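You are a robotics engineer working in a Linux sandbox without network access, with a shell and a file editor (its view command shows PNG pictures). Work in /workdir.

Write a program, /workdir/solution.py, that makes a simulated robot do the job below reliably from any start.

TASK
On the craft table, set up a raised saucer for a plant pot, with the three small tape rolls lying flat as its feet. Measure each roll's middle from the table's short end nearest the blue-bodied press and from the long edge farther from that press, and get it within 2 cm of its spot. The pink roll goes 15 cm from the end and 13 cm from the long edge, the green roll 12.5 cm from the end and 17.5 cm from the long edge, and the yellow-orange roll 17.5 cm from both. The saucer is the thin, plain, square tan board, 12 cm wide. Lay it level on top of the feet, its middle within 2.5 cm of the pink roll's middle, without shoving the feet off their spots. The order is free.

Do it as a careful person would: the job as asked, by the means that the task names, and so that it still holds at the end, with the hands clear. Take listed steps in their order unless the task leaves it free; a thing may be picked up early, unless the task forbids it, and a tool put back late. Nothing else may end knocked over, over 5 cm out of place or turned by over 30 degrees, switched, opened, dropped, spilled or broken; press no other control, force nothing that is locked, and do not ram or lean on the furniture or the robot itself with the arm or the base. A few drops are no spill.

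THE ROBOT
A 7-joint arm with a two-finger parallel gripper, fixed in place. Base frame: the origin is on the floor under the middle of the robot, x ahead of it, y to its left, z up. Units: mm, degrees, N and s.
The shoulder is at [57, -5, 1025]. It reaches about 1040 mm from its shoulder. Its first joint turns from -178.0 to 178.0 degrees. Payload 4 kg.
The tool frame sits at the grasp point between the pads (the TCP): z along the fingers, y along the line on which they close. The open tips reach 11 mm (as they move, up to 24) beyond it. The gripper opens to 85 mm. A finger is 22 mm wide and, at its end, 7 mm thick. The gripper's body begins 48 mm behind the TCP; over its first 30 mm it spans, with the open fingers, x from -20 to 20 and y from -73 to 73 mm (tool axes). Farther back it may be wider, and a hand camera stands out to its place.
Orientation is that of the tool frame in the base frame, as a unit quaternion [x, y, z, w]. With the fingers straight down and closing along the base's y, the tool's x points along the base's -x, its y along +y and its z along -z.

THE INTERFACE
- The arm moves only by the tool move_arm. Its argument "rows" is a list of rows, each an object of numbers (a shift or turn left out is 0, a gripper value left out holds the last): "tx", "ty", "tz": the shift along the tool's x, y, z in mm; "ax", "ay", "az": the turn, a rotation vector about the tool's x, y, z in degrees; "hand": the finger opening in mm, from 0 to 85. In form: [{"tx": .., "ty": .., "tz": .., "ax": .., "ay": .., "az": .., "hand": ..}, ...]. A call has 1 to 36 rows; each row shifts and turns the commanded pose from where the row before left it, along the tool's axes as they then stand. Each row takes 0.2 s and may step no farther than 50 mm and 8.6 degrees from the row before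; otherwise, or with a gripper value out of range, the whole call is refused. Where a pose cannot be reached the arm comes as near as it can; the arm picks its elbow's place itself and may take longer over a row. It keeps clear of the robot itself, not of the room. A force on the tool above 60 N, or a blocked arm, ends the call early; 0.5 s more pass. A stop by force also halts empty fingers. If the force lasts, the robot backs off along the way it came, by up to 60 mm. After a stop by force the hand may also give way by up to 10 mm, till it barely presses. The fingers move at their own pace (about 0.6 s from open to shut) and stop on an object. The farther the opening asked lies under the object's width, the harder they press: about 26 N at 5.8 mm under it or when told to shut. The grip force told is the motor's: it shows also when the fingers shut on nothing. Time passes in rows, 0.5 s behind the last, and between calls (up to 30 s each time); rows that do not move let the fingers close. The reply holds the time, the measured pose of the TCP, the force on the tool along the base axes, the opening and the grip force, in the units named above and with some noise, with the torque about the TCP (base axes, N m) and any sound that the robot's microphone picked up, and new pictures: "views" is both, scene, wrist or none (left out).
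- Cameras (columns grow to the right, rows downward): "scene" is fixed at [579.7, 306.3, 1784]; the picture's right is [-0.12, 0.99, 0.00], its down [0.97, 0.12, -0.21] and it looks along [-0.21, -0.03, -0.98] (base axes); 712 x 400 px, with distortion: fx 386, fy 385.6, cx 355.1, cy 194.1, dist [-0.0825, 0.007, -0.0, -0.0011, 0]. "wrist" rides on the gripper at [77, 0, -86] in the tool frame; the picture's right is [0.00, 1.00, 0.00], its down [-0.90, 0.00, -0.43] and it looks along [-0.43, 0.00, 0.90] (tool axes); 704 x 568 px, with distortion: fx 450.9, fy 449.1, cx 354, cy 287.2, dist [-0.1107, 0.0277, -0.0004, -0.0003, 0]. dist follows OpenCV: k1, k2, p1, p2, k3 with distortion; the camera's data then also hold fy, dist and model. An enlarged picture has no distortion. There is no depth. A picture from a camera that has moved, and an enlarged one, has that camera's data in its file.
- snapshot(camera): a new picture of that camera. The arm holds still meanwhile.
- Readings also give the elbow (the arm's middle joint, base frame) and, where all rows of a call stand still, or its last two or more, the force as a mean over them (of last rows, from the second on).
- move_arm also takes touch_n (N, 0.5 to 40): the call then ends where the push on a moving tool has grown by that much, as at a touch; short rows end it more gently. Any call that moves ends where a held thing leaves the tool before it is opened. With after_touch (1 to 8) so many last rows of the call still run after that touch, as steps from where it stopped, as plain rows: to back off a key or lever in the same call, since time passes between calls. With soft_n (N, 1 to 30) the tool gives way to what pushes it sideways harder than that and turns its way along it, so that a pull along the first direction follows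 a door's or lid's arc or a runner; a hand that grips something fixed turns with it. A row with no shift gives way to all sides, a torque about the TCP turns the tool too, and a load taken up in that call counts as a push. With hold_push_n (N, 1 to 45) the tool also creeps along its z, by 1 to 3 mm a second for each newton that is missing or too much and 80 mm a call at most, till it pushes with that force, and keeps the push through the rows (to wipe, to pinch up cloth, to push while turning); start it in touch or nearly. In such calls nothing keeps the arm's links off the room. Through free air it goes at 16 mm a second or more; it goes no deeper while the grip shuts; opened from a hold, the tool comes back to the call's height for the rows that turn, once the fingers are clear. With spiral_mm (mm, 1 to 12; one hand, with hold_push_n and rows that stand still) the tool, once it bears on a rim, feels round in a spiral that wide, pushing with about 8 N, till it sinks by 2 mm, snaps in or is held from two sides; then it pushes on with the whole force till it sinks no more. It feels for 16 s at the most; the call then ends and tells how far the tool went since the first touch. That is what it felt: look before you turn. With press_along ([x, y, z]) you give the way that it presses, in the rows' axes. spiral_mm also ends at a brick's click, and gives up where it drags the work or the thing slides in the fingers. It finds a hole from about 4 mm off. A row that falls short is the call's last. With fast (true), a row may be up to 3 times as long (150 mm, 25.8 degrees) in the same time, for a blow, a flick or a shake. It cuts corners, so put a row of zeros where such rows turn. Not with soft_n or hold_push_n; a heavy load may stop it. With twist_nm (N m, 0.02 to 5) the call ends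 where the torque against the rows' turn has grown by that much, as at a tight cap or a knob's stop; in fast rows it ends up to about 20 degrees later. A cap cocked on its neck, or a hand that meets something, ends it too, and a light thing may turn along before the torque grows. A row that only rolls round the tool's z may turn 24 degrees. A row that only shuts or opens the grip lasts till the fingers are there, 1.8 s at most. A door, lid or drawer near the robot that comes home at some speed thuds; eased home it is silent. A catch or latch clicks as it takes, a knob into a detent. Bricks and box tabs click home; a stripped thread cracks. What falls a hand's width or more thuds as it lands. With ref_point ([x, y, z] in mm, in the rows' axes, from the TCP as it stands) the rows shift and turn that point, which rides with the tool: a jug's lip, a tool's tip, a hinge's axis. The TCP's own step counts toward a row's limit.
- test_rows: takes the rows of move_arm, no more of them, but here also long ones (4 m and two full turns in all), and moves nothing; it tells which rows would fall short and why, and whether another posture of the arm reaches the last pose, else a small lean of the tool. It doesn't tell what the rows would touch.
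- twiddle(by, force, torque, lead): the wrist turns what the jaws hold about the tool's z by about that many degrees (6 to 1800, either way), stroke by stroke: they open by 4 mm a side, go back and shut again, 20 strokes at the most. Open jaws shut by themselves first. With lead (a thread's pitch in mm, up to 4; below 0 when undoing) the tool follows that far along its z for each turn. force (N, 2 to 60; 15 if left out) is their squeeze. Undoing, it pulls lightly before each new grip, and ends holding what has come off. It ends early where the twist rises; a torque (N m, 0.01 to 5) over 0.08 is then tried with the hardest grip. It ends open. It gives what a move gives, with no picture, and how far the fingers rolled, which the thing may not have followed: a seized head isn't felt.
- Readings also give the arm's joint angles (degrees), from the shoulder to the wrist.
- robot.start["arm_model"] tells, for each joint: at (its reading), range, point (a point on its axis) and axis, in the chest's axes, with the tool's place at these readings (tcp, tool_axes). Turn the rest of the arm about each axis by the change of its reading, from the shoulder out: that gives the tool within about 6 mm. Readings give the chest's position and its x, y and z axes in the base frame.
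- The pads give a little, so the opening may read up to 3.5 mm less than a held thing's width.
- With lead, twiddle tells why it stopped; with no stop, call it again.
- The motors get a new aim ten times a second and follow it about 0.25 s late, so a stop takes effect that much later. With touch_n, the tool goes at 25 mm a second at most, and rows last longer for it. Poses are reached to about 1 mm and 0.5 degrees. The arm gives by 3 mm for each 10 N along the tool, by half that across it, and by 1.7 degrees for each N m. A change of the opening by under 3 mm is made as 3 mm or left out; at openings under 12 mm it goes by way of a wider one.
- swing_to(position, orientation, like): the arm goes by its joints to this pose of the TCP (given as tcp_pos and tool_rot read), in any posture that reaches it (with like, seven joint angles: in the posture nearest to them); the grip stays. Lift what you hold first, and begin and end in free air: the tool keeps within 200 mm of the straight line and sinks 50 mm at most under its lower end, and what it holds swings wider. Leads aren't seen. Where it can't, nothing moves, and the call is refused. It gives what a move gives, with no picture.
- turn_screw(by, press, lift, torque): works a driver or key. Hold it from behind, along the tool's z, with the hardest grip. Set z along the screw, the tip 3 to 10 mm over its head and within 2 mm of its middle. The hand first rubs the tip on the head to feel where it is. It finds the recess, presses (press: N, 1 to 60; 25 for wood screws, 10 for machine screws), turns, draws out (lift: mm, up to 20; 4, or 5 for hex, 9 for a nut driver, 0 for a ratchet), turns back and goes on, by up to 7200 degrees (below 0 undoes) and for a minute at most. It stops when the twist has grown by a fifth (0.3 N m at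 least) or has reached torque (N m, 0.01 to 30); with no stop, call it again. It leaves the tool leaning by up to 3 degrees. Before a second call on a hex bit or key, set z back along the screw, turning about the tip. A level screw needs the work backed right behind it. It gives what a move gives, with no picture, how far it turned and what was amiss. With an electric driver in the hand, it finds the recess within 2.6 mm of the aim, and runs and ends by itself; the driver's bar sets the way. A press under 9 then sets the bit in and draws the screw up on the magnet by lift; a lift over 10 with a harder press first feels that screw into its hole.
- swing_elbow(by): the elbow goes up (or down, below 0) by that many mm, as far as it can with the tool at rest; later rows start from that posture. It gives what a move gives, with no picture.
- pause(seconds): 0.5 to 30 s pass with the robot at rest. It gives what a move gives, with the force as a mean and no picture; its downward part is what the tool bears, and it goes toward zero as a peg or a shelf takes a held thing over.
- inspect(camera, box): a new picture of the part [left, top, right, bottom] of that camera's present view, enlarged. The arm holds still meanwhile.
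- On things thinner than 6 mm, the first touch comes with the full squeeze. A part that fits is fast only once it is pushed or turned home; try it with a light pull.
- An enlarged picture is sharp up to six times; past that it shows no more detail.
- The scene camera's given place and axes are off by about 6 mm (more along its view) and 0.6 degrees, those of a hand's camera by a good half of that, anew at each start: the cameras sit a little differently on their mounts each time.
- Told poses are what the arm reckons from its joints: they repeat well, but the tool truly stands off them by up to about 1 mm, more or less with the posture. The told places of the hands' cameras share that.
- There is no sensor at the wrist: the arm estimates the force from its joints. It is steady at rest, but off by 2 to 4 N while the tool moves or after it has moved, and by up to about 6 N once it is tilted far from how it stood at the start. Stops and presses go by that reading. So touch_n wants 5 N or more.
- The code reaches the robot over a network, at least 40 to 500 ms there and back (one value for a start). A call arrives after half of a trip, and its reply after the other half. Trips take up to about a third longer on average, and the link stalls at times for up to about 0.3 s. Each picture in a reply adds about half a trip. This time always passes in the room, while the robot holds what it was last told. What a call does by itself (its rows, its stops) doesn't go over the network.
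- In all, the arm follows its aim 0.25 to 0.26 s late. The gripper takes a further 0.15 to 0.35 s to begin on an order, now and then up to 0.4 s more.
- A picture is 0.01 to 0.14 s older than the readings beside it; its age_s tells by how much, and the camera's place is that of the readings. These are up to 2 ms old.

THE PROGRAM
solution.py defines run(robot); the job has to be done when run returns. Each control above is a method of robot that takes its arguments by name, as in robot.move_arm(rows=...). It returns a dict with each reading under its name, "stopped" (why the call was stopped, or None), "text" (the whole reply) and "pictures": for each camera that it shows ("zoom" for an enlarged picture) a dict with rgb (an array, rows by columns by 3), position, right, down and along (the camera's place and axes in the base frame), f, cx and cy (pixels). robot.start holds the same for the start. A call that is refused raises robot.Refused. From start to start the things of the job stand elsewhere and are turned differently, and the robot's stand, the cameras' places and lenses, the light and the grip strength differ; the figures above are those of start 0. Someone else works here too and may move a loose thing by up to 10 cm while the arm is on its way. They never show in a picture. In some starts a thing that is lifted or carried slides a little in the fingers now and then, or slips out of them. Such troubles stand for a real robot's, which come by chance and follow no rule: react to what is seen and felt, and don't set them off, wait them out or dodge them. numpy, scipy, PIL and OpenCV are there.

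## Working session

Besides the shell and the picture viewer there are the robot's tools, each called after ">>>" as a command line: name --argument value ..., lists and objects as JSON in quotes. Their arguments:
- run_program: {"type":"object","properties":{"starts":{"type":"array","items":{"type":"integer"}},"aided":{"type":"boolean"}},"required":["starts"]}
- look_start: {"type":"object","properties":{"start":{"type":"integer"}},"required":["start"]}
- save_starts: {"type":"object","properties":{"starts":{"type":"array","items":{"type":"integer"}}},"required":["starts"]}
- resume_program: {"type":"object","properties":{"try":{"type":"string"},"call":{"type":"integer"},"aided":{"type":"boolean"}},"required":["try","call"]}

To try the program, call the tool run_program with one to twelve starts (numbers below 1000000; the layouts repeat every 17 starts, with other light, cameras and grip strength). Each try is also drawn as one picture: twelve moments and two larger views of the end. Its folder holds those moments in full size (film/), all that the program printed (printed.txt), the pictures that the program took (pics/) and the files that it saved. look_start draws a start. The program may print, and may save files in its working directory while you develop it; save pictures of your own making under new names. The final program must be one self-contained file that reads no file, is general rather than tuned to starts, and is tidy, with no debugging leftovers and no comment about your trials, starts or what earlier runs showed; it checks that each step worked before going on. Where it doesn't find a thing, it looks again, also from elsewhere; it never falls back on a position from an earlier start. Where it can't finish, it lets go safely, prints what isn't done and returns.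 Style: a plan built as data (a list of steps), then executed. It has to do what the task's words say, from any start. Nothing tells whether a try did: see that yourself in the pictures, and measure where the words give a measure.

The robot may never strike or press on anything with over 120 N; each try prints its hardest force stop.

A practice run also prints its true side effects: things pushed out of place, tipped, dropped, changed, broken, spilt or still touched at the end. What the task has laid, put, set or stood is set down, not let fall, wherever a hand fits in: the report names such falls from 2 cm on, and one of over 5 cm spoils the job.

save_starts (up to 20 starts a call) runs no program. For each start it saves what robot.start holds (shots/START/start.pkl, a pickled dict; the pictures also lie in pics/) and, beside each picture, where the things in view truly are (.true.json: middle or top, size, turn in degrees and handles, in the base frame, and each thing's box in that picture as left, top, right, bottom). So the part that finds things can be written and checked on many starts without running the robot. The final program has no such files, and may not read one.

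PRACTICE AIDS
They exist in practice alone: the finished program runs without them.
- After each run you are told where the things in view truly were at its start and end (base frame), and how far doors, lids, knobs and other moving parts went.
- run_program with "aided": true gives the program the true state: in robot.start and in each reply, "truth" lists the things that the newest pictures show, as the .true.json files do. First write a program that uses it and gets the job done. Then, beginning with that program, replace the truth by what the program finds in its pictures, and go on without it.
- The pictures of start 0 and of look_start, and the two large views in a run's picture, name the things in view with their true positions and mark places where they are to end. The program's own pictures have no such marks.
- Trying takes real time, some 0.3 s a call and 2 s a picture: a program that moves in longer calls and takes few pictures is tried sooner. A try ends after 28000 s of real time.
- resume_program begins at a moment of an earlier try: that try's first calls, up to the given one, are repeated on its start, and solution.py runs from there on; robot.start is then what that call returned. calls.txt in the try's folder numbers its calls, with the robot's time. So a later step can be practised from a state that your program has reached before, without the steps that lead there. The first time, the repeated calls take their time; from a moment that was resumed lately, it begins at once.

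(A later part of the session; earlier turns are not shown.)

```bash
cd /workdir && cat runs/009_start0/log.txt
```

```text
## measure the table
  swing t 9.8 [ 43.9 163.  378.7] w 85.2 F [ 1.4 -3.8 -3.2] [8, 4, -38, 115, 27, 5, -25]  
  mv t 10.7 [ 43.9 163.  378.8] w 85.2 F [ 1.5 -3.5 -3.1] [8, 4, -38, 115, 26, 6, -25] n=1 err=0.3  
  mv t 14.1 [342.5   3.5 378.4] w 85.2 F [ 0.7 -0.8 -1.2] [-52, 29, -78, 82, 18, 68, 23] n=9 err=1.1  
  mv t 20.6 [-156.9    4.9  378.6] w 85.2 F [ 1.8 -1.8 -1.4] [37, 6, -48, 92, 22, 66, -46] n=13 err=1.7  
  corner [ 22.7 589.9 749.9] 44.97 [ 0.  0. -0.] [0.32, 0.06, 0.15]
  mv t 23.4 [148.7  39.  156.4] w 85.2 F [ 2.4  0.4 -1.7] [52, 46, -51, 82, 36, 70, -2] n=9 err=0.4  
  mv t 26.1 [110.1  28.2 156.8] w 85.2 F [ 1.1  0.4 -1.8] [64, 42, -36, 79, 25, 67, -57] n=8 err=0.6  
  mv t 29.2 [ 28.7  96.2 156.7] w 85.2 F [ 0.3 -0.3 -1.1] [80, 53, -15, 50, 12, 78, -126] n=11 err=0.4  
  corner [ 21.2 587.8 756.7] 44.97 [ 0.6  2.  -4.2] [0.23, -0.09, 0.17]
  mv t 33.6 [179.5  85.4 196.3] w 85.2 F [ 0.9 -1.3 -2. ] [46, 34, -45, 90, 32, 53, -26] n=14 err=0.8  
  look [150. 138.] 300.0 {'green': [251.0, 55.0]} 
  mv t 35.7 [148.9 129.1 109.8] w 0.0 F [0.1 1.1 0.6] [60, 52, -32, 66, 27, 69, -46] n=5 err=1.4  
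  mv t 37.2 [150.6 131.1  36.1] w 0.0 F [ 0.4  0.1 -0.5] [60, 57, -31, 70, 30, 60, -48] n=4 err=1.3  
  mv t 40.2 [150.2 130.3  27.3] w 0.0 F [ 0.8 -0.4  1.4] [60, 58, -31, 71, 30, 59, -49] n=20 err=15.1 ['touch_n'] stopped in row 12: the force on the tool changed by as much as was ask
  mv t 41.6 [150.4 130.2 110.4] w 0.0 F [-0.1  0.6 -0.6] [60, 52, -32, 66, 26, 69, -46] n=3 err=0.6  
  corner [ 22.1 587.7 759.8] 44.96 [ 0.7  3.9 -5.3] [0.48, -0.1, 0.21]
## find the board
  mv t 45.6 [771.9  57.1 191.9] w 84.9 F [ 0.7  0.3 -1. ] [-8, 30, -26, 91, 19, 47, -15] n=16 err=3.6  
  look [810.8 114.3] 300.0 {'board': [809.9, 114.6]} (np.float64(4.2), np.float64(38.6), array([ 0.1, -0.1]))
## set the green foot
  mv t 49.3 [254.4  41.9 205.8] w 84.9 F [0.9 0.4 0.4] [40, 32, -45, 88, 24, 69, -22] n=13 err=1.8  
  look [251.  55.] 300.0 {'green': [250.0, 55.0], 'pink': [436.0, 113.0]} 
  mv t 51.2 [249.5  54.9  81.2] w 60.1 F [0.8 0.8 0.1] [45, 43, -38, 95, 31, 53, -33] n=4 err=0.6  
  mv t 52.2 [249.8  54.4  46.1] w 60.1 F [0.7 1.  0.1] [47, 46, -35, 97, 33, 48, -35] n=2 err=0.6  
  mv t 54.2 [250.3  53.6  25.5] w 60.1 F [0.5 0.1 0.5] [48, 47, -33, 98, 35, 46, -36] n=5 err=0.9 ['touch_n'] 
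  mv t 55.6 [250.3  53.8  25.5] w 41.5 F [0.3 0.1 0.7] [48, 47, -33, 98, 35, 46, -36] n=2 err=0.1  
  mv t 56.5 [250.1  52.9  46.2] w 41.5 F [-0.5  1.6 -0.8] [47, 45, -34, 97, 33, 48, -36] n=1 err=0.3  
  mv t 59.0 [125.1 175.5  44.7] w 41.5 F [-0.2  1.2 -0.8] [62, 63, -33, 54, 31, 70, -29] n=8 err=1.3  
  mv t 60.6 [124.5 174.7  25.5] w 41.5 F [0.7 0.9 0.8] [62, 64, -33, 55, 32, 68, -30] n=5 err=0.8 ['touch_n'] 
  mv t 62.0 [124.8 174.4  24.7] w 52.1 F [ 0.3  1.5 -1.4] [62, 64, -33, 55, 32, 68, -30] n=2 err=0.9  
  mv t 63.5 [125.1 174.  110.2] w 52.1 F [ 0.2  0.  -1.3] [62, 59, -36, 50, 31, 78, -28] n=4 err=0.5  
  mv t 65.0 [162.4 108.2 191.1] w 85.2 F [ 1.8 -1.4 -1. ] [48, 34, -42, 90, 34, 48, -27] n=3 err=1.1  
  look [124.5 174.7] 300.0 {'green': [124.5, 175.7]} 
## set the yellow foot
  mv t 68.0 [527.3 164.9 191.8] w 85.2 F [-0.2 -0.5 -0.3] [14, 32, -35, 90, 26, 48, -20] n=10 err=1.4  
  look [538.9 235. ] 300.0 {'yellow': [534.9, 233.0], 'pink': [432.9, 112.0]} 
  mv t 70.0 [535.1 233.1  81.2] w 60.1 F [ 1.1  0.2 -0.1] [23, 59, -35, 58, 31, 72, 8] n=4 err=0.4  
  mv t 71.0 [535.1 233.5  45.4] w 60.1 F [ 0.4  0.9 -0.1] [22, 60, -34, 61, 32, 66, 6] n=2 err=0.7  
  mv t 73.0 [535.8 230.3  25.1] w 60.1 F [0.9 1.1 0.2] [22, 62, -35, 63, 34, 64, 5] n=5 err=1.2 ['touch_n'] 
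  mv t 74.7 [534.6 230.8  25.5] w 41.2 F [1.2 1.1 0.4] [22, 62, -35, 62, 34, 64, 5] n=2 err=1.4  
  mv t 75.8 [534.9 230.   45.4] w 41.2 F [ 0.2  0.9 -0.7] [22, 61, -35, 61, 33, 68, 6] n=1 err=1.2  
  mv t 77.8 [386.  211.9  46.2] w 41.2 F [ 1.1 -0.8 -0.8] [33, 58, -38, 68, 35, 64, 8] n=7 err=2.2  
  mv t 80.2 [174.2 174.4  46.5] w 41.2 F [-0.4  0.2 -2.2] [54, 62, -41, 61, 38, 69, 9] n=9 err=1.1  
  mv t 82.1 [174.7 174.8  25.6] w 41.2 F [0.7 0.8 0.3] [54, 63, -40, 62, 38, 67, 9] n=6 err=0.8 ['touch_n'] 
  mv t 83.8 [174.8 174.9  24.5] w 52.1 F [ 1.   1.  -0.3] [54, 64, -40, 62, 38, 66, 9] n=2 err=1.1  
  mv t 85.2 [174.8 174.3 110.5] w 52.1 F [ 1.5  1.  -2.2] [54, 58, -43, 58, 36, 76, 11] n=4 err=0.8  
  mv t 87.0 [204.4 113.6 194.1] w 85.2 F [ 2.9 -0.4 -0.4] [44, 33, -42, 90, 32, 50, -25] n=5 err=1.2  
  look [174.7 174.8] 300.0 {'green': [123.7, 176.8], 'yellow': [174.7, 176.8]} 
## set the pink foot
  mv t 89.3 [432.6  90.1 205.2] w 85.2 F [2.3 0.3 0.2] [22, 30, -37, 89, 20, 65, -17] n=6 err=1.3  
  look [432.9 112. ] 300.0 {'pink': [432.9, 113.0]} 
  mv t 91.3 [432.6 113.3  80.3] w 60.1 F [ 0.  -1.6  0.4] [25, 44, -36, 91, 30, 55, -10] n=4 err=0.8  
  mv t 92.3 [433.  113.2  45.5] w 60.1 F [0.7 1.  0.5] [26, 47, -34, 93, 32, 50, -11] n=2 err=0.5  
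  mv t 94.3 [434.3 111.1  25.3] w 60.1 F [0.2 2.  0.3] [26, 49, -32, 94, 33, 47, -12] n=5 err=0.5 ['touch_n'] 
  mv t 95.9 [434.3 111.   25.6] w 40.3 F [0.3 1.8 0.6] [26, 49, -32, 94, 33, 47, -12] n=2 err=0.3  
  mv t 96.8 [433.8 110.2  45.8] w 40.3 F [-0.1  1.5 -1. ] [26, 47, -33, 93, 32, 50, -11] n=1 err=0.8  
  mv t 99.6 [180.7  91.2  45.7] w 40.3 F [ 0.5 -0.4 -1.6] [57, 51, -31, 83, 29, 54, -38] n=11 err=1.4  
  mv t 100.9 [149.5 130.   46.6] w 40.3 F [ 0.2 -0.3 -0.7] [60, 56, -30, 70, 28, 62, -39] n=3 err=0.9  
  mv t 102.8 [149.8 130.6  27.9] w 40.3 F [-0.4 -1.3  4.7] [60, 57, -30, 70, 29, 60, -40] n=6 err=3.1 ['touch_n'] 
  mv t 104.5 [149.8 130.6  27.9] w 52.4 F [-0.4  0.1 -0.6] [60, 57, -30, 70, 29, 60, -40] n=2 err=0.0  
  mv t 105.9 [150.3 129.9 107.2] w 52.4 F [ 0.1  0.  -2.2] [60, 52, -31, 66, 26, 69, -37] n=4 err=2.9  
  mv t 107.4 [177.9  79.2 197. ] w 85.2 F [ 2.1 -1.4 -1.5] [49, 32, -40, 90, 28, 53, -23] n=4 err=0.7  
  look [149.8 130.6] 300.0 {'green': [123.8, 176.6], 'yellow': [173.8, 176.6], 'pink': [149.8, 132.6]} 
## slide the board over the edge
  mv t 111.6 [770.4  63.1 194.9] w 85.2 F [ 1.   0.3 -1.2] [-6, 30, -23, 90, 16, 48, -12] n=15 err=3.2  
  look [809.9 114.6] 300.0 {'board': [810.0, 114.7]} (np.float64(4.6), np.float64(38.6), array([ 0. , -0.3]))
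  mv t 113.4 [795.3 131.7  93.7] w 60.5 F [ 0.2 -0.1 -0.4] [3, 55, -20, 57, 17, 71, -9] n=4 err=1.0  
  mv t 115.3 [796.8 131.9  32.4] w 60.5 F [ 0.1  1.8 -1.1] [3, 59, -18, 62, 18, 62, -10] n=4 err=1.3  
  mv t 118.0 [797.3 132.7  22.2] w 60.5 F [1.1 0.3 1.5] [3, 60, -18, 62, 18, 61, -10] n=12 err=8.7 ['touch_n'] stopped in row 10: the force on the tool changed by as much as was ask
  mv t 121.8 [805.2  50.7  21.7] w 60.5 F [ 1.4  1.8 11.2] [1, 51, -9, 79, 9, 50, -39] n=13 err=2.1 ['hold_push_n'] 
  mv t 122.8 [803.7  48.5  30.5] w 60.5 F [ 1.7  0.  -0.7] [1, 50, -8, 79, 9, 52, -39] n=2 err=6.7  
  mv t 123.7 [805.2  50.7  36.7] w 60.5 F [ 1.7  0.4 -0.3] [0, 50, -9, 79, 8, 51, -39] n=1 err=0.1  
  mv t 125.2 [805.5  50.7 110.1] w 60.5 F [ 1.  -0.3 -1.5] [0, 44, -9, 75, 7, 60, -38] n=4 err=0.3  
  mv t 126.8 [777.4  -3.2 202. ] w 85.2 F [ 0.7  0.8 -1.3] [-8, 27, -19, 89, 11, 57, -9] n=5 err=0.7  
  look [804.1  27. ] 300.0 {'board': [803.1, 39.4]} (np.float64(4.4), np.float64(4.1), array([0.7, 0.2]))
## slide the board over the edge
  mv t 128.1 [775.9   6.9 200.7] w 85.2 F [ 1.   1.6 -0.7] [-8, 28, -19, 89, 11, 56, -8] n=1 err=0.8  
  look [803.1  39.4] 300.0 {'board': [803.0, 39.1]} (np.float64(4.4), np.float64(4.1), array([ 0.8, -0. ]))
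  mv t 129.9 [801.4  61.7  94. ] w 60.5 F [ 0.2  0.6 -0.8] [-2, 47, -17, 73, 14, 62, -10] n=4 err=0.9  
  mv t 131.6 [801.3  60.7  32.9] w 60.5 F [ 0.6  0.5 -0.5] [-2, 52, -16, 76, 16, 54, -10] n=4 err=0.7  
  mv t 134.5 [801.6  60.5  22. ] w 60.5 F [-0.4  0.4  0.4] [-2, 53, -16, 77, 16, 53, -10] n=13 err=8.5 ['touch_n'] stopped in row 11: the force on the tool changed by as much as was ask
  mv t 136.2 [806.   50.8  21.9] w 60.5 F [0.1 1.1 7.1] [-2, 52, -14, 79, 14, 51, -13] n=2 err=2.6 ['hold_push_n'] 
  mv t 137.8 [804.5  49.2  31.2] w 60.1 F [ 0.2  0.  -1.1] [-3, 51, -15, 79, 14, 52, -13] n=2 err=6.1  
  mv t 138.7 [806.   51.   37.4] w 60.1 F [-0.1  0.4 -2.4] [-3, 51, -15, 78, 14, 53, -13] n=1 err=0.5  
  mv t 140.2 [805.7  50.8 109.1] w 60.1 F [ 0.7  2.1 -1.4] [-3, 45, -16, 74, 12, 62, -11] n=4 err=1.0  
  mv t 141.5 [777.8  -3.3 201.9] w 85.2 F [ 1.1  0.7 -0.3] [-8, 27, -18, 89, 10, 57, -8] n=3 err=0.4  
  look [804.1  27. ] 300.0 {'board': [801.9, 32.0]} (np.float64(4.3), np.float64(-0.0), array([ 0.8, -0.2]))
## lay the board on the feet
  mv t 145.8 [181.8 101.9 192.9] w 85.2 F [ 2.8  0.  -2. ] [50, 32, -37, 90, 27, 50, -22] n=16 err=2.4  
  look [150. 160.] 300.0 {'green': [124.0, 177.0], 'yellow': [174.0, 177.0], 'pink': [150.0, 133.0]} 
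  mv t 150.1 [776.1   1.6 199.2] w 85.2 F [-0.2 -0.3  0.6] [-9, 28, -20, 89, 10, 56, -8] n=16 err=2.5  
  look [801.9  32. ] 300.0 {'board': [801.8, 32.0]} (np.float64(4.2), np.float64(-0.0), array([ 1.1, -0.2]))
  swing t 156.4 [802.2 -75.6 121.6] w 85.2 F [ 0.9 -4.8 -3.6] [-48, 54, -6, 122, -90, 70, -94]  
  mv t 158.1 [801.9 -75.3 121.6] w 29.4 F [ 1.2 -4.9 -3.6] [-48, 54, -6, 123, -90, 70, -94] n=2 err=0.4  
  mv t 160.1 [802.  -75.    2.1] w 29.4 F [ 1.2 -5.2 -3.7] [-52, 85, -8, 107, -86, 81, -79] n=5 err=0.5  
  mv t 161.7 [801.8 -30.3   2.1] w 29.4 F [ 2.2 -6.  -3.7] [-47, 85, -12, 106, -91, 78, -79] n=5 err=0.2  
  mv t 163.4 [801.9 -30.4   2. ] w 2.8 F [ 2.3 -5.5 -3.2] [-47, 85, -12, 106, -91, 78, -79] n=2 err=0.1  
  mv t 164.2 [801.5 -30.8   9.7] w 2.8 F [ 1.9 -5.1 -4.3] [-47, 84, -12, 107, -91, 78, -79] n=1 err=0.6  
  mv t 165.5 [801.7  -6.1  57.7] w 3.1 F [ 2.4 -4.3 -3.6] [-41, 65, -12, 118, -101, 65, -86] n=3 err=0.5  
  mv t 167.7 [744.7  90.8  58.3] w 2.8 F [ 0.9 -5.  -4.8] [-25, 69, -10, 86, -69, 73, -118] n=8 err=0.3  
  mv t 174.0 [196.2 103.3  57.6] w 2.8 F [ 2.9 -4.7 -4.6] [22, 73, -33, 128, -134, 59, -55] n=28 err=1.2  
  mv t 175.3 [194.8 102.7  49.3] w 2.8 F [ 1.6 -5.5 -3.1] [22, 74, -32, 127, -134, 60, -54] n=3 err=1.1  
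  mv t 176.7 [194.2 103.2  56.1] w 20.1 F [ 1.8 -5.5 -3.6] [22, 74, -33, 128, -134, 59, -55] n=1 err=1.0  
  mv t 179.7 [201.6  98.4  32.3] w 20.1 F [ 3.9 -3.4 -2.3] [30, 57, -31, 126, -150, 37, -63] n=12 err=1.0  
  mv t 180.8 [201.6  98.5  32.6] w 20.1 F [ 3.8 -3.3 -2.5] [30, 57, -31, 126, -150, 37, -63] n=2 err=0.3  
  mv t 182.7 [229.6  76.9  32.2] w 20.1 F [ 2.4 -3.3 -3.5] [26, 57, -30, 131, -146, 39, -61] n=6 err=0.6  
  mv t 184.5 [230.3  77.2 160.8] w 20.1 F [ 1.9 -3.7 -1.8] [12, 39, -50, 129, -141, 18, -78] n=6 err=1.2  
  swing t 192.6 [184.3  82.5 197.3] w 20.1 F [ 1.8 -1.   0.5] [72, 26, -2, 91, 1, 49, -1]  
  mv t 194.0 [183.7  81.9 197.7] w 85.2 F [ 1.9  0.  -0.3] [72, 26, -2, 91, 2, 50, -2] n=1 err=0.6  
  look [156.8 133.2] 300.0 {'board': [143.6, 143.4]} (np.float64(20.4), np.float64(-37.4), array([ 0.7, -0.2]))
## The saucer lies level on its three feet.
```

View /workdir/runs/009_start0/film.png

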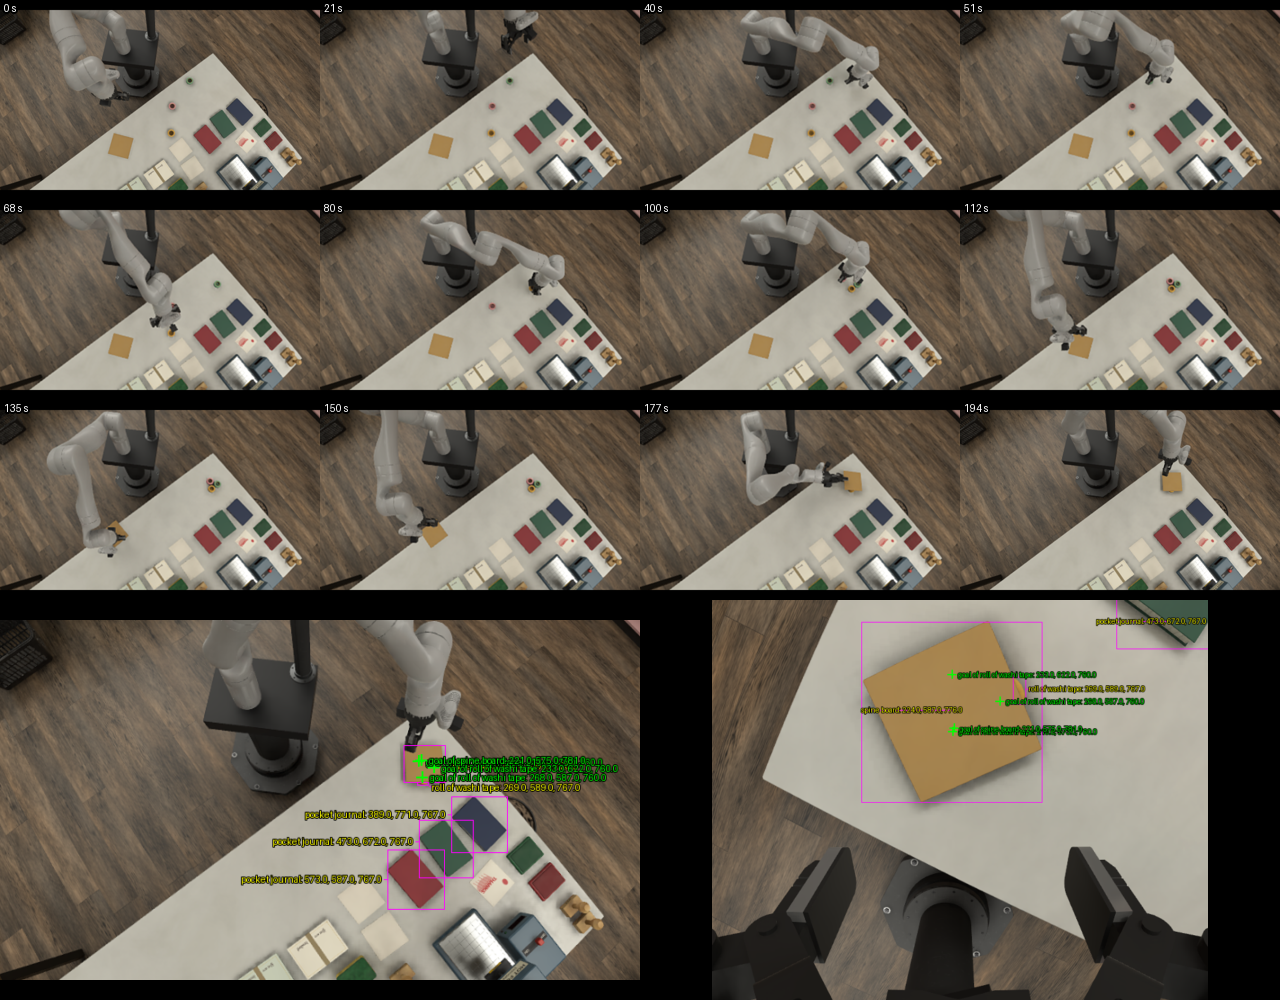

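>>> run_program --starts '[1,2,3,4,5,6,7,8]'

```text
start 1: the program ran to its end; ended at 206 s after 106 calls; force stops 0; side effects: none; picture: runs/010_start1/film.png
truly, at the start (base frame, mm): roll of washi tape middle [636.0, 328.0, 767.0], turned 41.0 degrees; craft table top [976.0, 233.0, 760.0], turned -45.0 degrees; roll of washi tape middle [389.0, 280.0, 767.0], turned 42.0 degrees; roll of washi tape middle [491.0, 476.0, 767.0], turned 135.0 degrees; spine board middle [672.0, 182.0, 761.0], turned -104.0 degrees; pocket journal middle [509.0, 636.0, 767.0], turned -48.0 degrees
truly, at the end (base frame, mm): craft table top [976.0, 233.0, 760.0], turned -45.0 degrees; roll of washi tape middle [269.0, 589.0, 767.0], turned 42.0 degrees; roll of washi tape middle [303.0, 553.0, 767.0], turned 175.0 degrees; spine board middle [260.0, 543.0, 776.0], turned -83.0 degrees; pocket journal middle [424.0, 735.0, 767.0], turned -41.0 degrees; pocket journal middle [509.0, 636.0, 767.0], turned -48.0 degrees; pocket journal middle [608.0, 552.0, 767.0], turned -43.0 degrees
truly, parts that move: foil press die slides from 0 (shut) to 34 (open) mm: -0 at the start, -0 to -0 on the way, -0 at the end; craft spray bottle trigger turns from 0 (shut) to 20 (open) degrees: -0 at the start, -0 to -0 on the way, -0 at the end; wax melter tap lever turns from 0 (shut) to 22 (open) degrees: -0 at the start, -0 to -0 on the way, -0 at the end
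measure the table
find the board
set the green foot
set the yellow foot
set the pink foot
slide the board over the edge
lay the board on the feet
The saucer lies level on its three feet.
corner [ 55.6 551.  759.5] feet {'green': [125.0, 177.0], 'yellow': [174.0, 176.0], 'pink': [150.0, 131.0]} board (array([153.1, 140.1]), np.float64(13.4), array([-0., -0.]))

start 2: the program ran to its end; ended at 198 s after 108 calls; force stops 0; side effects: none; picture: runs/010_start2/film.png
truly, at the start (base frame, mm): roll of washi tape middle [413.0, 504.0, 767.0], turned 128.0 degrees; craft table top [976.0, 304.0, 760.0], turned -45.0 degrees; roll of washi tape middle [537.0, 482.0, 767.0], turned -44.0 degrees; roll of washi tape middle [469.0, 289.0, 767.0], turned -45.0 degrees; spine board middle [748.0, 173.0, 761.0], turned 33.0 degrees; pulp coaster middle [686.0, 474.0, 761.0], turned -45.0 degrees
truly, at the end (base frame, mm): craft table top [976.0, 304.0, 760.0], turned -45.0 degrees; roll of washi tape middle [268.0, 658.0, 767.0], turned -44.0 degrees; roll of washi tape middle [303.0, 624.0, 767.0], turned -5.0 degrees; spine board middle [260.0, 613.0, 776.0], turned 97.0 degrees; pocket journal middle [509.0, 707.0, 767.0], turned -48.0 degrees; pocket journal middle [424.0, 806.0, 767.0], turned -41.0 degrees; pocket journal middle [608.0, 622.0, 767.0], turned -43.0 degrees
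truly, parts that move: wax melter tap lever turns from 0 (shut) to 22 (open) degrees: -0 at the start, -0 to -0 on the way, -0 at the end
measure the table
find the board
set the green foot
set the yellow foot
set the pink foot
slide the board over the edge
lay the board on the feet
The saucer lies level on its three feet.
corner [ 56.7 622.2 760.7] feet {'green': [124.0, 175.0], 'yellow': [173.0, 176.0], 'pink': [149.0, 132.0]} board (array([150. , 136.9]), np.float64(18.3), array([ 0.6, -0.1]))

start 3: the program ran to its end; ended at 192 s after 116 calls; force stops 0; side effects: none; picture: runs/010_start3/film.png
truly, at the start (base frame, mm): roll of washi tape middle [530.0, 248.0, 767.0], turned -45.0 degrees; craft table top [976.0, 234.0, 760.0], turned -45.0 degrees; roll of washi tape middle [645.0, 227.0, 767.0], turned 36.0 degrees; roll of washi tape middle [444.0, 406.0, 767.0], turned 49.0 degrees; spine board middle [689.0, 34.0, 761.0], turned 167.0 degrees
truly, at the end (base frame, mm): craft table top [976.0, 234.0, 760.0], turned -45.0 degrees; roll of washi tape middle [310.0, 549.0, 767.0], turned 100.0 degrees; spine board middle [264.0, 545.0, 776.0], turned -173.0 degrees; pocket journal middle [509.0, 637.0, 767.0], turned -48.0 degrees; pocket journal middle [424.0, 736.0, 767.0], turned -41.0 degrees; pocket journal middle [608.0, 552.0, 767.0], turned -43.0 degrees
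measure the table
find the board
set the green foot
set the yellow foot
  setback: the yellow roll is no longer under the hand
set the yellow foot
set the pink foot
slide the board over the edge
lay the board on the feet
The saucer lies level on its three feet.
corner [ 60.3 551.4 759.4] feet {'green': [126.0, 173.0], 'yellow': [178.0, 176.0], 'pink': [150.0, 127.0]} board (array([148.8, 140.9]), np.float64(13.7), array([ 0.1, -0.1]))

start 4: the program ran to its end; ended at 219 s after 141 calls; force stops 0; side effects: none; picture: runs/010_start4/film.png
truly, at the start (base frame, mm): roll of washi tape middle [423.0, 328.0, 767.0], turned 43.0 degrees; roll of washi tape middle [536.0, 299.0, 767.0], turned 40.0 degrees; roll of washi tape middle [417.0, 446.0, 767.0], turned -135.0 degrees; spine board middle [705.0, 128.0, 761.0], turned 48.0 degrees
truly, at the end (base frame, mm): craft table top [976.0, 163.0, 760.0], turned -45.0 degrees; roll of washi tape middle [304.0, 483.0, 767.0], turned -95.0 degrees; spine board middle [260.0, 475.0, 776.0], turned 97.0 degrees; invitation box middle [834.0, 227.0, 766.0], turned -46.0 degrees; pulp coaster middle [686.0, 333.0, 761.0], turned -45.0 degrees; invitation box middle [944.0, 96.0, 766.0], turned -48.0 degrees; craft sponge middle [891.0, 340.0, 776.0]
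measure the table
find the board
set the green foot
set the yellow foot
set the pink foot
slide the board over the edge
slide the board over the edge
lay the board on the feet
  setback: the board is not to be seen
The saucer lies level on its three feet.
corner [ 56.1 480.6 759.5] feet {'green': [124.0, 176.0], 'yellow': [173.0, 176.0], 'pink': [150.0, 130.0]} board (array([148.1, 139.5]), np.float64(19.3), array([-0.1, -0.3]))

start 5: the program ran to its end; ended at 228 s after 120 calls; force stops 0; side effects: none; picture: runs/010_start5/film.png
truly, at the start (base frame, mm): roll of washi tape middle [684.0, 228.0, 767.0], turned 137.0 degrees; roll of washi tape middle [416.0, 325.0, 767.0], turned -46.0 degrees; roll of washi tape middle [312.0, 484.0, 767.0], turned -138.0 degrees; spine board middle [719.0, 32.0, 761.0], turned 20.0 degrees; pulp coaster middle [650.0, 439.0, 761.0], turned -45.0 degrees
truly, at the end (base frame, mm): roll of washi tape middle [234.0, 625.0, 767.0], turned -44.0 degrees; roll of washi tape middle [268.0, 589.0, 767.0], turned -96.0 degrees; spine board middle [224.0, 580.0, 776.0], turned 98.0 degrees; pocket journal middle [473.0, 672.0, 767.0], turned -48.0 degrees; pocket journal middle [389.0, 771.0, 767.0], turned -41.0 degrees; pocket journal middle [573.0, 587.0, 767.0], turned -43.0 degrees
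measure the table
find the board
set the green foot
set the yellow foot
set the pink foot
  setback: stopped in row 7: the held thing left the tool; the commanded pose is now the measured one
set the yellow foot
set the pink foot
slide the board over the edge
lay the board on the feet
The saucer lies level on its three feet.
corner [ 20.8 587.8 759.4] feet {'green': [124.0, 177.0], 'yellow': [174.0, 176.0], 'pink': [150.0, 130.0]} board (array([149.2, 138.9]), np.float64(20.5), array([ 0.2, -0. ]))

start 6: the program ran to its end; ended at 170 s after 101 calls; force stops 0; side effects: none; picture: runs/010_start6/film.png
truly, at the start (base frame, mm): roll of washi tape middle [493.0, 149.0, 767.0], turned 136.0 degrees; craft table top [940.0, 198.0, 760.0], turned -45.0 degrees; roll of washi tape middle [377.0, 192.0, 767.0], turned -135.0 degrees; roll of washi tape middle [395.0, 443.0, 767.0], turned -51.0 degrees; spine board middle [616.0, 134.0, 761.0], turned -49.0 degrees; pocket journal middle [474.0, 601.0, 767.0], turned -48.0 degrees; pocket journal middle [573.0, 516.0, 767.0], turned -43.0 degrees; pocket journal middle [389.0, 700.0, 767.0], turned -41.0 degrees; pulp coaster middle [651.0, 368.0, 761.0], turned -45.0 degrees
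truly, at the end (base frame, mm): craft table top [940.0, 198.0, 760.0], turned -45.0 degrees; roll of washi tape middle [235.0, 550.0, 767.0], turned -134.0 degrees; roll of washi tape middle [272.0, 514.0, 767.0], turned 4.0 degrees; spine board middle [227.0, 508.0, 776.0], turned 7.0 degrees; pocket journal middle [474.0, 601.0, 767.0], turned -48.0 degrees; pocket journal middle [389.0, 700.0, 767.0], turned -41.0 degrees; pocket journal middle [573.0, 516.0, 767.0], turned -43.0 degrees
measure the table
find the board
set the green foot
set the yellow foot
set the pink foot
slide the board over the edge
lay the board on the feet
The saucer lies level on its three feet.
corner [ 23.6 514.7 759.8] feet {'green': [126.0, 174.0], 'yellow': [177.0, 175.0], 'pink': [150.0, 131.0]} board (array([149.6, 138.3]), np.float64(16.6), array([-0.2,  0. ]))

start 7: the program ran to its end; ended at 174 s after 103 calls; force stops 0; side effects: none; picture: runs/010_start7/film.png
truly, at the start (base frame, mm): roll of washi tape middle [445.0, 508.0, 767.0], turned -43.0 degrees; craft table top [976.0, 304.0, 760.0], turned -45.0 degrees; roll of washi tape middle [601.0, 331.0, 767.0], turned -50.0 degrees; roll of washi tape middle [479.0, 347.0, 767.0], turned -130.0 degrees; spine board middle [707.0, 163.0, 761.0], turned 100.0 degrees; pulp coaster middle [686.0, 474.0, 761.0], turned -45.0 degrees; invitation box middle [834.0, 368.0, 766.0], turned -46.0 degrees
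truly, at the end (base frame, mm): craft table top [976.0, 304.0, 760.0], turned -45.0 degrees; roll of washi tape middle [270.0, 658.0, 767.0], turned -51.0 degrees; roll of washi tape middle [304.0, 623.0, 767.0], turned -83.0 degrees; spine board middle [260.0, 615.0, 776.0], turned -173.0 degrees; pocket journal middle [509.0, 707.0, 767.0], turned -48.0 degrees; pocket journal middle [424.0, 806.0, 767.0], turned -41.0 degrees; pocket journal middle [608.0, 622.0, 767.0], turned -43.0 degrees
measure the table
find the board
set the green foot
set the yellow foot
set the pink foot
slide the board over the edge
lay the board on the feet
The saucer lies level on its three feet.
corner [ 57.3 622.7 760.1] feet {'green': [124.0, 176.0], 'yellow': [173.0, 175.0], 'pink': [149.0, 131.0]} board (array([148.1, 138.5]), np.float64(16.5), array([0.5, 0.2]))

start 8: the program ran to its end; ended at 351 s after 167 calls; force stops 0; side effects: none; picture: runs/010_start8/film.png
truly, at the start (base frame, mm): roll of washi tape middle [510.0, 263.0, 767.0], turned -46.0 degrees; craft table top [976.0, 163.0, 760.0], turned -45.0 degrees; roll of washi tape middle [404.0, 357.0, 767.0], turned 45.0 degrees; roll of washi tape middle [441.0, 181.0, 767.0], turned -129.0 degrees; spine board middle [714.0, 164.0, 761.0], turned 136.0 degrees
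truly, at the end (base frame, mm): roll of washi tape middle [255.0, 469.0, 767.0], turned -53.0 degrees; craft table top [976.0, 163.0, 760.0], turned -45.0 degrees; roll of washi tape middle [269.0, 518.0, 767.0], turned 45.0 degrees; roll of washi tape middle [302.0, 484.0, 767.0], turned -97.0 degrees; spine board middle [575.0, 2.0, 761.0], turned 135.0 degrees
truly, parts that move: craft spray bottle trigger turns from 0 (shut) to 20 (open) degrees: -0 at the start, -0 to -0 on the way, -0 at the end
measure the table
find the board
set the green foot
set the yellow foot
set the pink foot
slide the board over the edge
slide the board over the edge
lay the board on the feet
  setback: the board is no longer before the hand
find the board
lay the board on the feet
  setback: the board is no longer before the hand
find the board
lay the board on the feet
  setback: the board is no longer before the hand
find the board
lay the board on the feet
  setback: the board is no longer before the hand
find the board
lay the board on the feet
  setback: the board is no longer before the hand
find the board
lay the board on the feet
  setback: the board is no longer before the hand
find the board
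lay the board on the feet
  setback: the board is no longer before the hand
find the board
lay the board on the feet
  setback: the board is no longer before the hand
Not done: find the board; clear the spots; slide the board over the edge; lay the board on the feet; centre the board
corner [ 55.5 481.6 759.5] feet {'green': [124.0, 177.0], 'yellow': [173.0, 176.0], 'pink': [149.0, 131.0]} board None
```

```bash
cd /workdir && ls runs/009_start0 runs/009_start0/film; ls runs
```

```text
runs/009_start0:
calls.txt
film
film.png
log.txt
pics
printed.txt
solution.py

runs/009_start0/film:
00_0s.png
01_21s.png
02_40s.png
03_51s.png
04_68s.png
05_80s.png
06_100s.png
07_112s.png
08_135s.png
09_150s.png
10_177s.png
11_194s.png
002_start12
003_start0
004_start0
005_start0
005_start10
005_start2
005_start8
008_start0
009_start0
010_start1
010_start2
010_start3
010_start4
010_start5
010_start6
010_start7
010_start8
```

```bash
cd /workdir; grep -n -A14 "## lay" runs/010_start8/log.txt | head -40; echo; grep -A80 "## lay" runs/010_start4/log.txt | tail -42; ls runs/010_start8/pics | grep png | tr '\n' ' '; echo; ls runs/010_start4/pics | grep png| tr '\n' ' '; grep corner runs/010_start*/log.txt
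```

```text
89:## lay the board on the feet
90-  mv t 156.1 [161.6 130.9 202.7] w 85.3 F [ 0.8 -1.8 -0.2] [76, 26, 14, 89, -8, 60, 7] n=14 err=1.5  
91-  look [150. 160.] 300.0 {'green': [124.0, 177.0], 'yellow': [173.0, 176.0], 'pink': [149.0, 131.0]} 
92-  mv t 161.0 [688.9  11.9 204.4] w 85.3 F [ 0.3 -0.9 -0.8] [25, 29, 39, 89, -21, 66, 18] n=14 err=0.7  
93-  look [705.1  28.6] 300.0 {'board': [705.1, 28.7]} (np.float64(5.0), np.float64(-0.3), array([ 1. , -0.2]))
94-  swing t 168.1 [703.9 -78.2 122.4] w 85.3 F [2.9 0.  0.2] [-52, 54, 0, 122, -82, 75, -94]  
95-  mv t 169.9 [704.  -78.4 122.2] w 30.3 F [ 3.3 -0.2  0.4] [-52, 54, 0, 122, -82, 75, -94] n=2 err=0.3  
96-##   setback: the board is no longer before the hand
97-## find the board
98-  swing t 176.1 [687.6  12.5 204.8] w 30.3 F [ 0.3 -0.5 -1.4] [-1, 26, -2, 88, 1, 63, 0]  
99-  mv t 177.6 [688.2  12.2 205.1] w 85.3 F [ 0.  -0.6 -1.1] [-1, 26, -2, 88, 1, 63, -1] n=1 err=0.4  
100-  look [705.1  28.7] 300.0 {'board': [705.1, 28.5]} (np.float64(4.8), np.float64(-0.2), array([ 1.2, -0. ]))
101:## lay the board on the feet
102-  mv t 182.6 [164.  129.9 201.7] w 85.3 F [-0.2 -1.3 -0.4] [49, 29, -26, 88, 14, 60, -11] n=14 err=2.8  
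103-  look [150. 160.] 300.0 {'green': [124.0, 177.0], 'yellow': [173.0, 177.0], 'pink': [149.0, 132.0]} 
104-  mv t 187.4 [685.9   9.7 206.1] w 85.3 F [-0.1 -1.3 -0.5] [0, 26, -1, 88, 1, 62, -1] n=14 err=3.6  
105-  look [705.1  28.5] 300.0 {'board': [705.2, 28.7]} (np.float64(5.0), np.float64(-0.4), array([ 1. , -0.1]))
106-  swing t 194.4 [703.8 -78.3 122.4] w 85.3 F [2.8 0.2 0.4] [-52, 53, -1, 122, -82, 75, -94]  
107-  mv t 196.2 [704.1 -78.7 122.5] w 29.6 F [ 3.2 -1.1  0.2] [-52, 53, -1, 122, -82, 75, -94] n=2 err=0.5  
108-##   setback: the board is no longer before the hand
109-## find the board
110-  swing t 202.4 [688.5  12.3 204.9] w 29.6 F [ 0.  -1.3 -1.5] [0, 26, -1, 88, 0, 63, 0]  
111-  mv t 203.9 [688.5  12.2 204.8] w 85.3 F [ 0.9 -0.7 -0.2] [0, 26, -1, 88, 1, 63, -1] n=1 err=0.2  
112-  look [705.2  28.7] 300.0 {'board': [705.2, 28.5]} (np.float64(4.8), np.float64(-0.2), array([ 0.9, -0.4]))
113:## lay the board on the feet
114-  mv t 208.9 [162.6 128.8 203.8] w 85.3 F [-0.7 -2.1 -0.2] [50, 28, -25, 88, 14, 61, -11] n=14 err=1.2  
115-  look [150. 160.] 300.0 {'green': [124.0, 177.0], 'yellow': [173.0, 177.0], 'pink': [149.0, 132.0]} 
116-  mv t 213.7 [687.   13.5 205.4] w 84.7 F [ 1.   0.  -0.9] [0, 26, -1, 88, 0, 63, 0] n=14 err=2.3  
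117-  look [705.2  28.5] 300.0 {'board': [705.4, 28.6]} (np.float64(4.9), np.float64(-0.3), array([1.1, 0. ]))
118-  swing t 220.2 [704.4 -78.4 122.4] w 85.3 F [2.5 0.5 0.5] [-52, 54, -1, 122, -83, 75, -94]  
119-  mv t 222.7 [704.8 -79.  121.4] w 29.9 F [2.3 0.7 0.8] [-52, 54, -1, 122, -82, 75, -94] n=2 err=1.2  
120-##   setback: the board is no longer before the hand
121-## find the board
122-  swing t 228.9 [688.4  12.1 205.3] w 29.9 F [ 1.3 -0.9 -0.6] [0, 26, 0, 88, 0, 62, 0]  
123-  mv t 230.5 [688.9  11.8 203.8] w 85.3 F [ 1.2  0.1 -0.8] [0, 27, 0, 88, 0, 63, 0] n=1 err=1.0  
124-  look [705.4  28.6] 300.0 {'board': [705.2, 28.6]} (np.float64(4.7), np.float64(-0.2), array([ 1.1, -0.4]))
125:## lay the board on the feet
126-  mv t 235.3 [161.8 130.  202.5] w 85.3 F [ 0.  -1.7 -0.2] [50, 29, -25, 88, 14, 61, -11] n=14 err=1.1  
127-  look [150. 160.] 300.0 {'green': [124.0, 177.0], 'yellow': [173.0, 176.0], 'pink': [149.0, 132.0]} 
128-  mv t 240.2 [686.8  10.8 204.6] w 85.3 F [ 0.1 -0.8 -0.3] [0, 26, 0, 89, 0, 62, 0] n=14 err=2.1  

  mv t 152.1 [703.1 -32.8   2.5] w 2.8 F [-2.2  1.3 -1.9] [-52, 84, -8, 106, -85, 81, -80] n=2 err=0.2  
  mv t 152.9 [703.3 -33.7   9.5] w 2.8 F [-1.1  2.1 -3.5] [-52, 84, -8, 107, -85, 81, -80] n=1 err=0.4  
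  mv t 154.3 [702.5  -9.2  58.5] w 2.8 F [-0.8  1.2 -2.6] [-46, 64, -7, 119, -93, 69, -87] n=4 err=0.8  
  mv t 156.2 [646.3  91.1  57.9] w 2.8 F [-2.8 -0.4 -2.4] [-28, 68, -7, 90, -67, 76, -114] n=7 err=0.5  
  mv t 161.6 [195.1 103.5  57.7] w 2.8 F [-1.5  1.5 -2.7] [4, 73, -27, 134, -116, 57, -57] n=23 err=1.2  
  mv t 162.7 [196.1 103.   49.1] w 2.8 F [-0.9  2.  -2.3] [4, 74, -26, 133, -114, 57, -57] n=3 err=0.9  
  mv t 164.0 [194.1 103.9  56.8] w 20.0 F [-0.6  0.9 -3.8] [4, 73, -27, 134, -115, 57, -57] n=1 err=0.3  
  mv t 167.0 [201.1  97.4  32.1] w 20.0 F [-1.5  0.4 -1.3] [15, 56, -25, 136, -132, 41, -64] n=12 err=0.7  
  mv t 168.0 [201.3  97.5  32.3] w 20.0 F [-1.6  0.4 -1.3] [15, 56, -25, 136, -132, 41, -64] n=2 err=0.3  
  mv t 169.7 [229.   76.5  32.4] w 20.0 F [-2.7 -0.6 -0.8] [8, 56, -25, 138, -127, 41, -63] n=6 err=0.7  
  mv t 171.7 [228.9  76.3 159.8] w 20.0 F [-3.9 -0.6 -3.1] [-9, 36, -49, 137, -105, 23, -100] n=6 err=0.3  
  swing t 177.7 [165.7 112.9 205.8] w 20.0 F [-1.2  0.6 -0.2] [65, 26, -2, 88, 1, 63, 0]  
  mv t 179.0 [165.2 112.7 204.9] w 85.2 F [-0.5  0.3 -0.3] [65, 26, -2, 88, 1, 63, 0] n=1 err=0.6  
  look [156.7 132.4] 300.0 {} 
  mv t 181.4 [175.4  90.2 349.4] w 85.2 F [-1.5 -0.2  0.2] [64, 12, -3, 82, 1, 75, 0] n=4 err=1.1  
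  look [156.7 132.4] 450.0 {'board': [148.2, 139.2]} (np.float64(19.5), np.float64(-38.3), array([ 0.1, -0.1]))
  mv t 183.8 [159.1 115.3 206.1] w 85.2 F [-1.  -0.8  0.4] [66, 26, -2, 89, 1, 62, 0] n=4 err=1.6  
  look [148.2 139.2] 300.0 {} 
  mv t 185.9 [347.  116.7 351.3] w 85.2 F [-0.7 -0.9 -0.4] [49, 13, 6, 81, -2, 78, 3] n=6 err=0.6  
  look [345.9 150. ] 450.0 {'board': [148.4, 139.7]} (np.float64(18.4), np.float64(-38.2), array([ 0.1, -0.8]))
  mv t 188.0 [159.1 117.  203.2] w 85.2 F [ 0.4 -2.1 -1.6] [66, 26, -2, 88, 1, 62, 0] n=6 err=1.7  
  look [148.4 139.7] 300.0 {} 
  mv t 192.0 [583.5  75.6 341.7] w 85.2 F [0.4 0.1 0.7] [30, 10, 19, 88, -5, 66, 5] n=12 err=1.6  
  look [625.9 150. ] 450.0 {} 
  mv t 195.8 [148.4  89.5 347.7] w 85.2 F [-1.6 -0.6  0.9] [64, 11, -6, 85, 1, 69, 0] n=11 err=2.8  
  look [115.9 150. ] 450.0 {'board': [148.3, 139.0]} (np.float64(20.3), np.float64(-38.4), array([-0.4,  0.4]))
  mv t 198.2 [157.7 115.7 204.4] w 85.2 F [-0.7 -1.5  0.3] [63, 26, -6, 88, 3, 62, -2] n=4 err=1.3  
  look [148.3 139. ] 300.0 {} 
  mv t 202.0 [724.4  32.5 308.5] w 85.2 F [-0.4  1.5  0.3] [22, 10, 27, 101, -10, 38, 10] n=15 err=2.6  
  look [845.9 150. ] 450.0 {} 
  mv t 205.8 [347.8 168.1 326. ] w 85.2 F [ 1.1 -0.3  0.3] [47, 9, 3, 95, -1, 50, 1] n=11 err=1.9  
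  look [345.9 300. ] 450.0 {} 
  mv t 208.8 [557.  144.9 309.9] w 85.2 F [0.1 0.9 0.2] [36, 9, 17, 101, -6, 38, 6] n=6 err=1.3  
  look [625.9 300. ] 450.0 {} 
  mv t 212.6 [172.9 151.7 317. ] w 85.2 F [-1.8  0.4 -0.3] [59, 9, -5, 99, 0, 42, 1] n=10 err=2.6  
  look [115.9 300. ] 450.0 {'board': [148.1, 139.5]} (np.float64(19.3), np.float64(-38.4), array([-0.1, -0.3]))
  mv t 214.2 [158.7 116.2 205. ] w 85.2 F [-1.4 -0.9  1.2] [64, 26, -4, 89, 2, 62, -1] n=4 err=0.4  
  look [148.1 139.5] 300.0 {} 
  mv t 218.7 [707.5 127.6 275.7] w 85.2 F [-0.9  0.1  1.3] [16, 16, 11, 106, -14, 17, 13] n=14 err=2.9  
  look [845.9 300. ] 450.0 {} 
##   setback: the board is not to be seen
## The saucer lies level on its three feet.
000_scene.png 000_wrist.png 001_wrist.png 005_wrist.png 007_wrist.png 010_wrist.png 012_wrist.png 015_wrist.png 017_wrist.png 020_wrist.png 027_wrist.png 030_wrist.png 034_wrist.png 045_wrist.png 047_wrist.png 051_wrist.png 063_wrist.png 066_wrist.png 070_wrist.png 083_wrist.png 085_wrist.png 088_wrist.png 097_wrist.png 099_wrist.png 102_wrist.png 111_wrist.png 114_wrist.png 116_wrist.png 120_wrist.png 124_wrist.png 126_wrist.png 129_wrist.png 132_wrist.png 136_wrist.png 138_wrist.png 141_wrist.png 144_wrist.png 148_wrist.png 150_wrist.png 152_wrist.png 156_wrist.png 159_wrist.png 162_wrist.png 164_wrist.png 167_wrist.png 171_wrist.png 173_wrist.png 175_wrist.png 179_wrist.png 182_wrist.png 184_wrist.png 187_wrist.png 190_wrist.png 194_wrist.png 196_wrist.png 198_wrist.png 202_wrist.png 
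000_scene.png 000_wrist.png 001_wrist.png 005_wrist.png 007_wrist.png 010_wrist.png 012_wrist.png 015_wrist.png 017_wrist.png 020_wrist.png 027_wrist.png 030_wrist.png 033_wrist.png 046_wrist.png 048_wrist.png 051_wrist.png 062_wrist.png 065_wrist.png 068_wrist.png 080_wrist.png 083_wrist.png 085_wrist.png 095_wrist.png 097_wrist.png 099_wrist.png 102_wrist.png 111_wrist.png 114_wrist.png 116_wrist.png 120_wrist.png 139_wrist.png 142_wrist.png 144_wrist.png 146_wrist.png 148_wrist.png 151_wrist.png 153_wrist.png 155_wrist.png 157_wrist.png 160_wrist.png 162_wrist.png 164_wrist.png 166_wrist.png 169_wrist.png runs/010_start1/log.txt:  corner [ 55.3 553.1 750. ] 45.02 [-0.  0.  0.] [0.05, 0.01, -0.01]
runs/010_start1/log.txt:  corner [ 55.5 551.  759.4] 45.01 [-4.2  1.7  1.8] [-0.02, 0.12, 0.03]
runs/010_start1/log.txt:  corner [ 55.6 551.  759.5] 45.01 [-4.1  1.7  1.9] [-0.01, 0.12, 0.01]
runs/010_start2/log.txt:  corner [ 56.7 623.6 750.1] 45.05 [0. 0. 0.] [0.19, 0.01, -0.32]
runs/010_start2/log.txt:  corner [ 56.1 622.2 758.4] 45.05 [-2.7  1.9 -2.3] [0.19, 0.02, -0.3]
runs/010_start2/log.txt:  corner [ 56.7 622.2 760.7] 45.05 [-2.6  3.3 -3.1] [0.38, -0.0, -0.27]
runs/010_start3/log.txt:  corner [ 53.4 554.7 750. ] 44.98 [-0. -0.  0.] [0.05, 0.01, -0.01]
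runs/010_start3/log.txt:  corner [ 60.4 551.4 760.7] 44.98 [-0.3 -1.6  2.8] [0.05, 0.21, 0.01]
runs/010_start3/log.txt:  corner [ 60.3 551.4 759.4] 44.99 [-0.2 -2.6  3.7] [-0.07, 0.21, -0.01]
runs/010_start4/log.txt:  corner [ 51.4 483.9 749.8] 45.1 [ 0.  0. -0.] [0.02, 0.02, 0.19]
runs/010_start4/log.txt:  corner [ 56.1 480.6 759.5] 45.08 [1.6 1.1 3.8] [0.13, -0.0, 0.27]
runs/010_start4/log.txt:  corner [ 56.1 480.6 759.5] 45.08 [1.6 1.  3.8] [0.13, -0.0, 0.28]
runs/010_start5/log.txt:  corner [ 27.7 589.  750. ] 45.03 [-0.  0. -0.] [0.03, 0.0, -0.01]
runs/010_start5/log.txt:  corner [ 20.9 587.8 759.5] 45.04 [-1.4  4.6 -5.2] [-0.11, -0.46, 0.02]
runs/010_start5/log.txt:  corner [ 20.8 587.8 759.4] 45.04 [-1.4  4.6 -5.2] [-0.13, -0.47, 0.02]
runs/010_start6/log.txt:  corner [ 17.4 519.4 750. ] 45.03 [ 0. -0. -0.] [0.21, 0.03, 0.0]
runs/010_start6/log.txt:  corner [ 23.5 514.7 760.5] 45.02 [-0.1  1.2  6. ] [0.35, 0.13, 0.07]
runs/010_start6/log.txt:  corner [ 23.6 514.7 759.8] 45.02 [-0.   0.7  6.6] [0.29, 0.13, 0.05]
runs/010_start7/log.txt:  corner [ 53.1 628.4 750. ] 45.04 [0. 0. 0.] [0.1, 0.03, 0.26]
runs/010_start7/log.txt:  corner [ 57.2 622.7 759.6] 45.04 [-2.5  1.8  3.4] [0.08, 0.28, 0.26]
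runs/010_start7/log.txt:  corner [ 57.3 622.7 760.1] 45.03 [-2.5  2.1  3.2] [0.12, 0.28, 0.27]
runs/010_start8/log.txt:  corner [ 49.7 484.6 750. ] 44.99 [-0. -0.  0.] [-0.01, 0.01, 0.1]
runs/010_start8/log.txt:  corner [ 55.5 481.5 761. ] 44.99 [ 1.2 -0.8  3.1] [0.0, 0.1, 0.09]
runs/010_start8/log.txt:  corner [ 55.5 481.6 759.5] 45.0 [ 1.3 -1.9  4.2] [-0.14, 0.1, 0.06]
```

```bash
cd /workdir && cat > mont.py <<'E'
import sys
from PIL import Image
fs=sys.argv[1:]
n=len(fs);c=2 if n<=4 else 3
s=1 if n<=4 else 0.7
ims=[Image.open(f).convert('RGB') for f in fs]
w,h=int(max(i.width for i in ims)*s),int(max(i.height for i in ims)*s)
W=Image.new('RGB',(c*w,h*((n+c-1)//c)))
for i,m in enumerate(ims): W.paste(m.resize((int(m.width*s),int(m.height*s))),((i%c)*w,(i//c)*h))
W.save('/tmp/a.png')
E
python3 mont.py runs/010_start8/pics/120_wrist.png runs/010_start4/pics/139_wrist.png runs/010_start4/pics/120_wrist.png $(ls runs/010_start1/pics/*wrist.png | tail -1)
```

```text
(no output)
```

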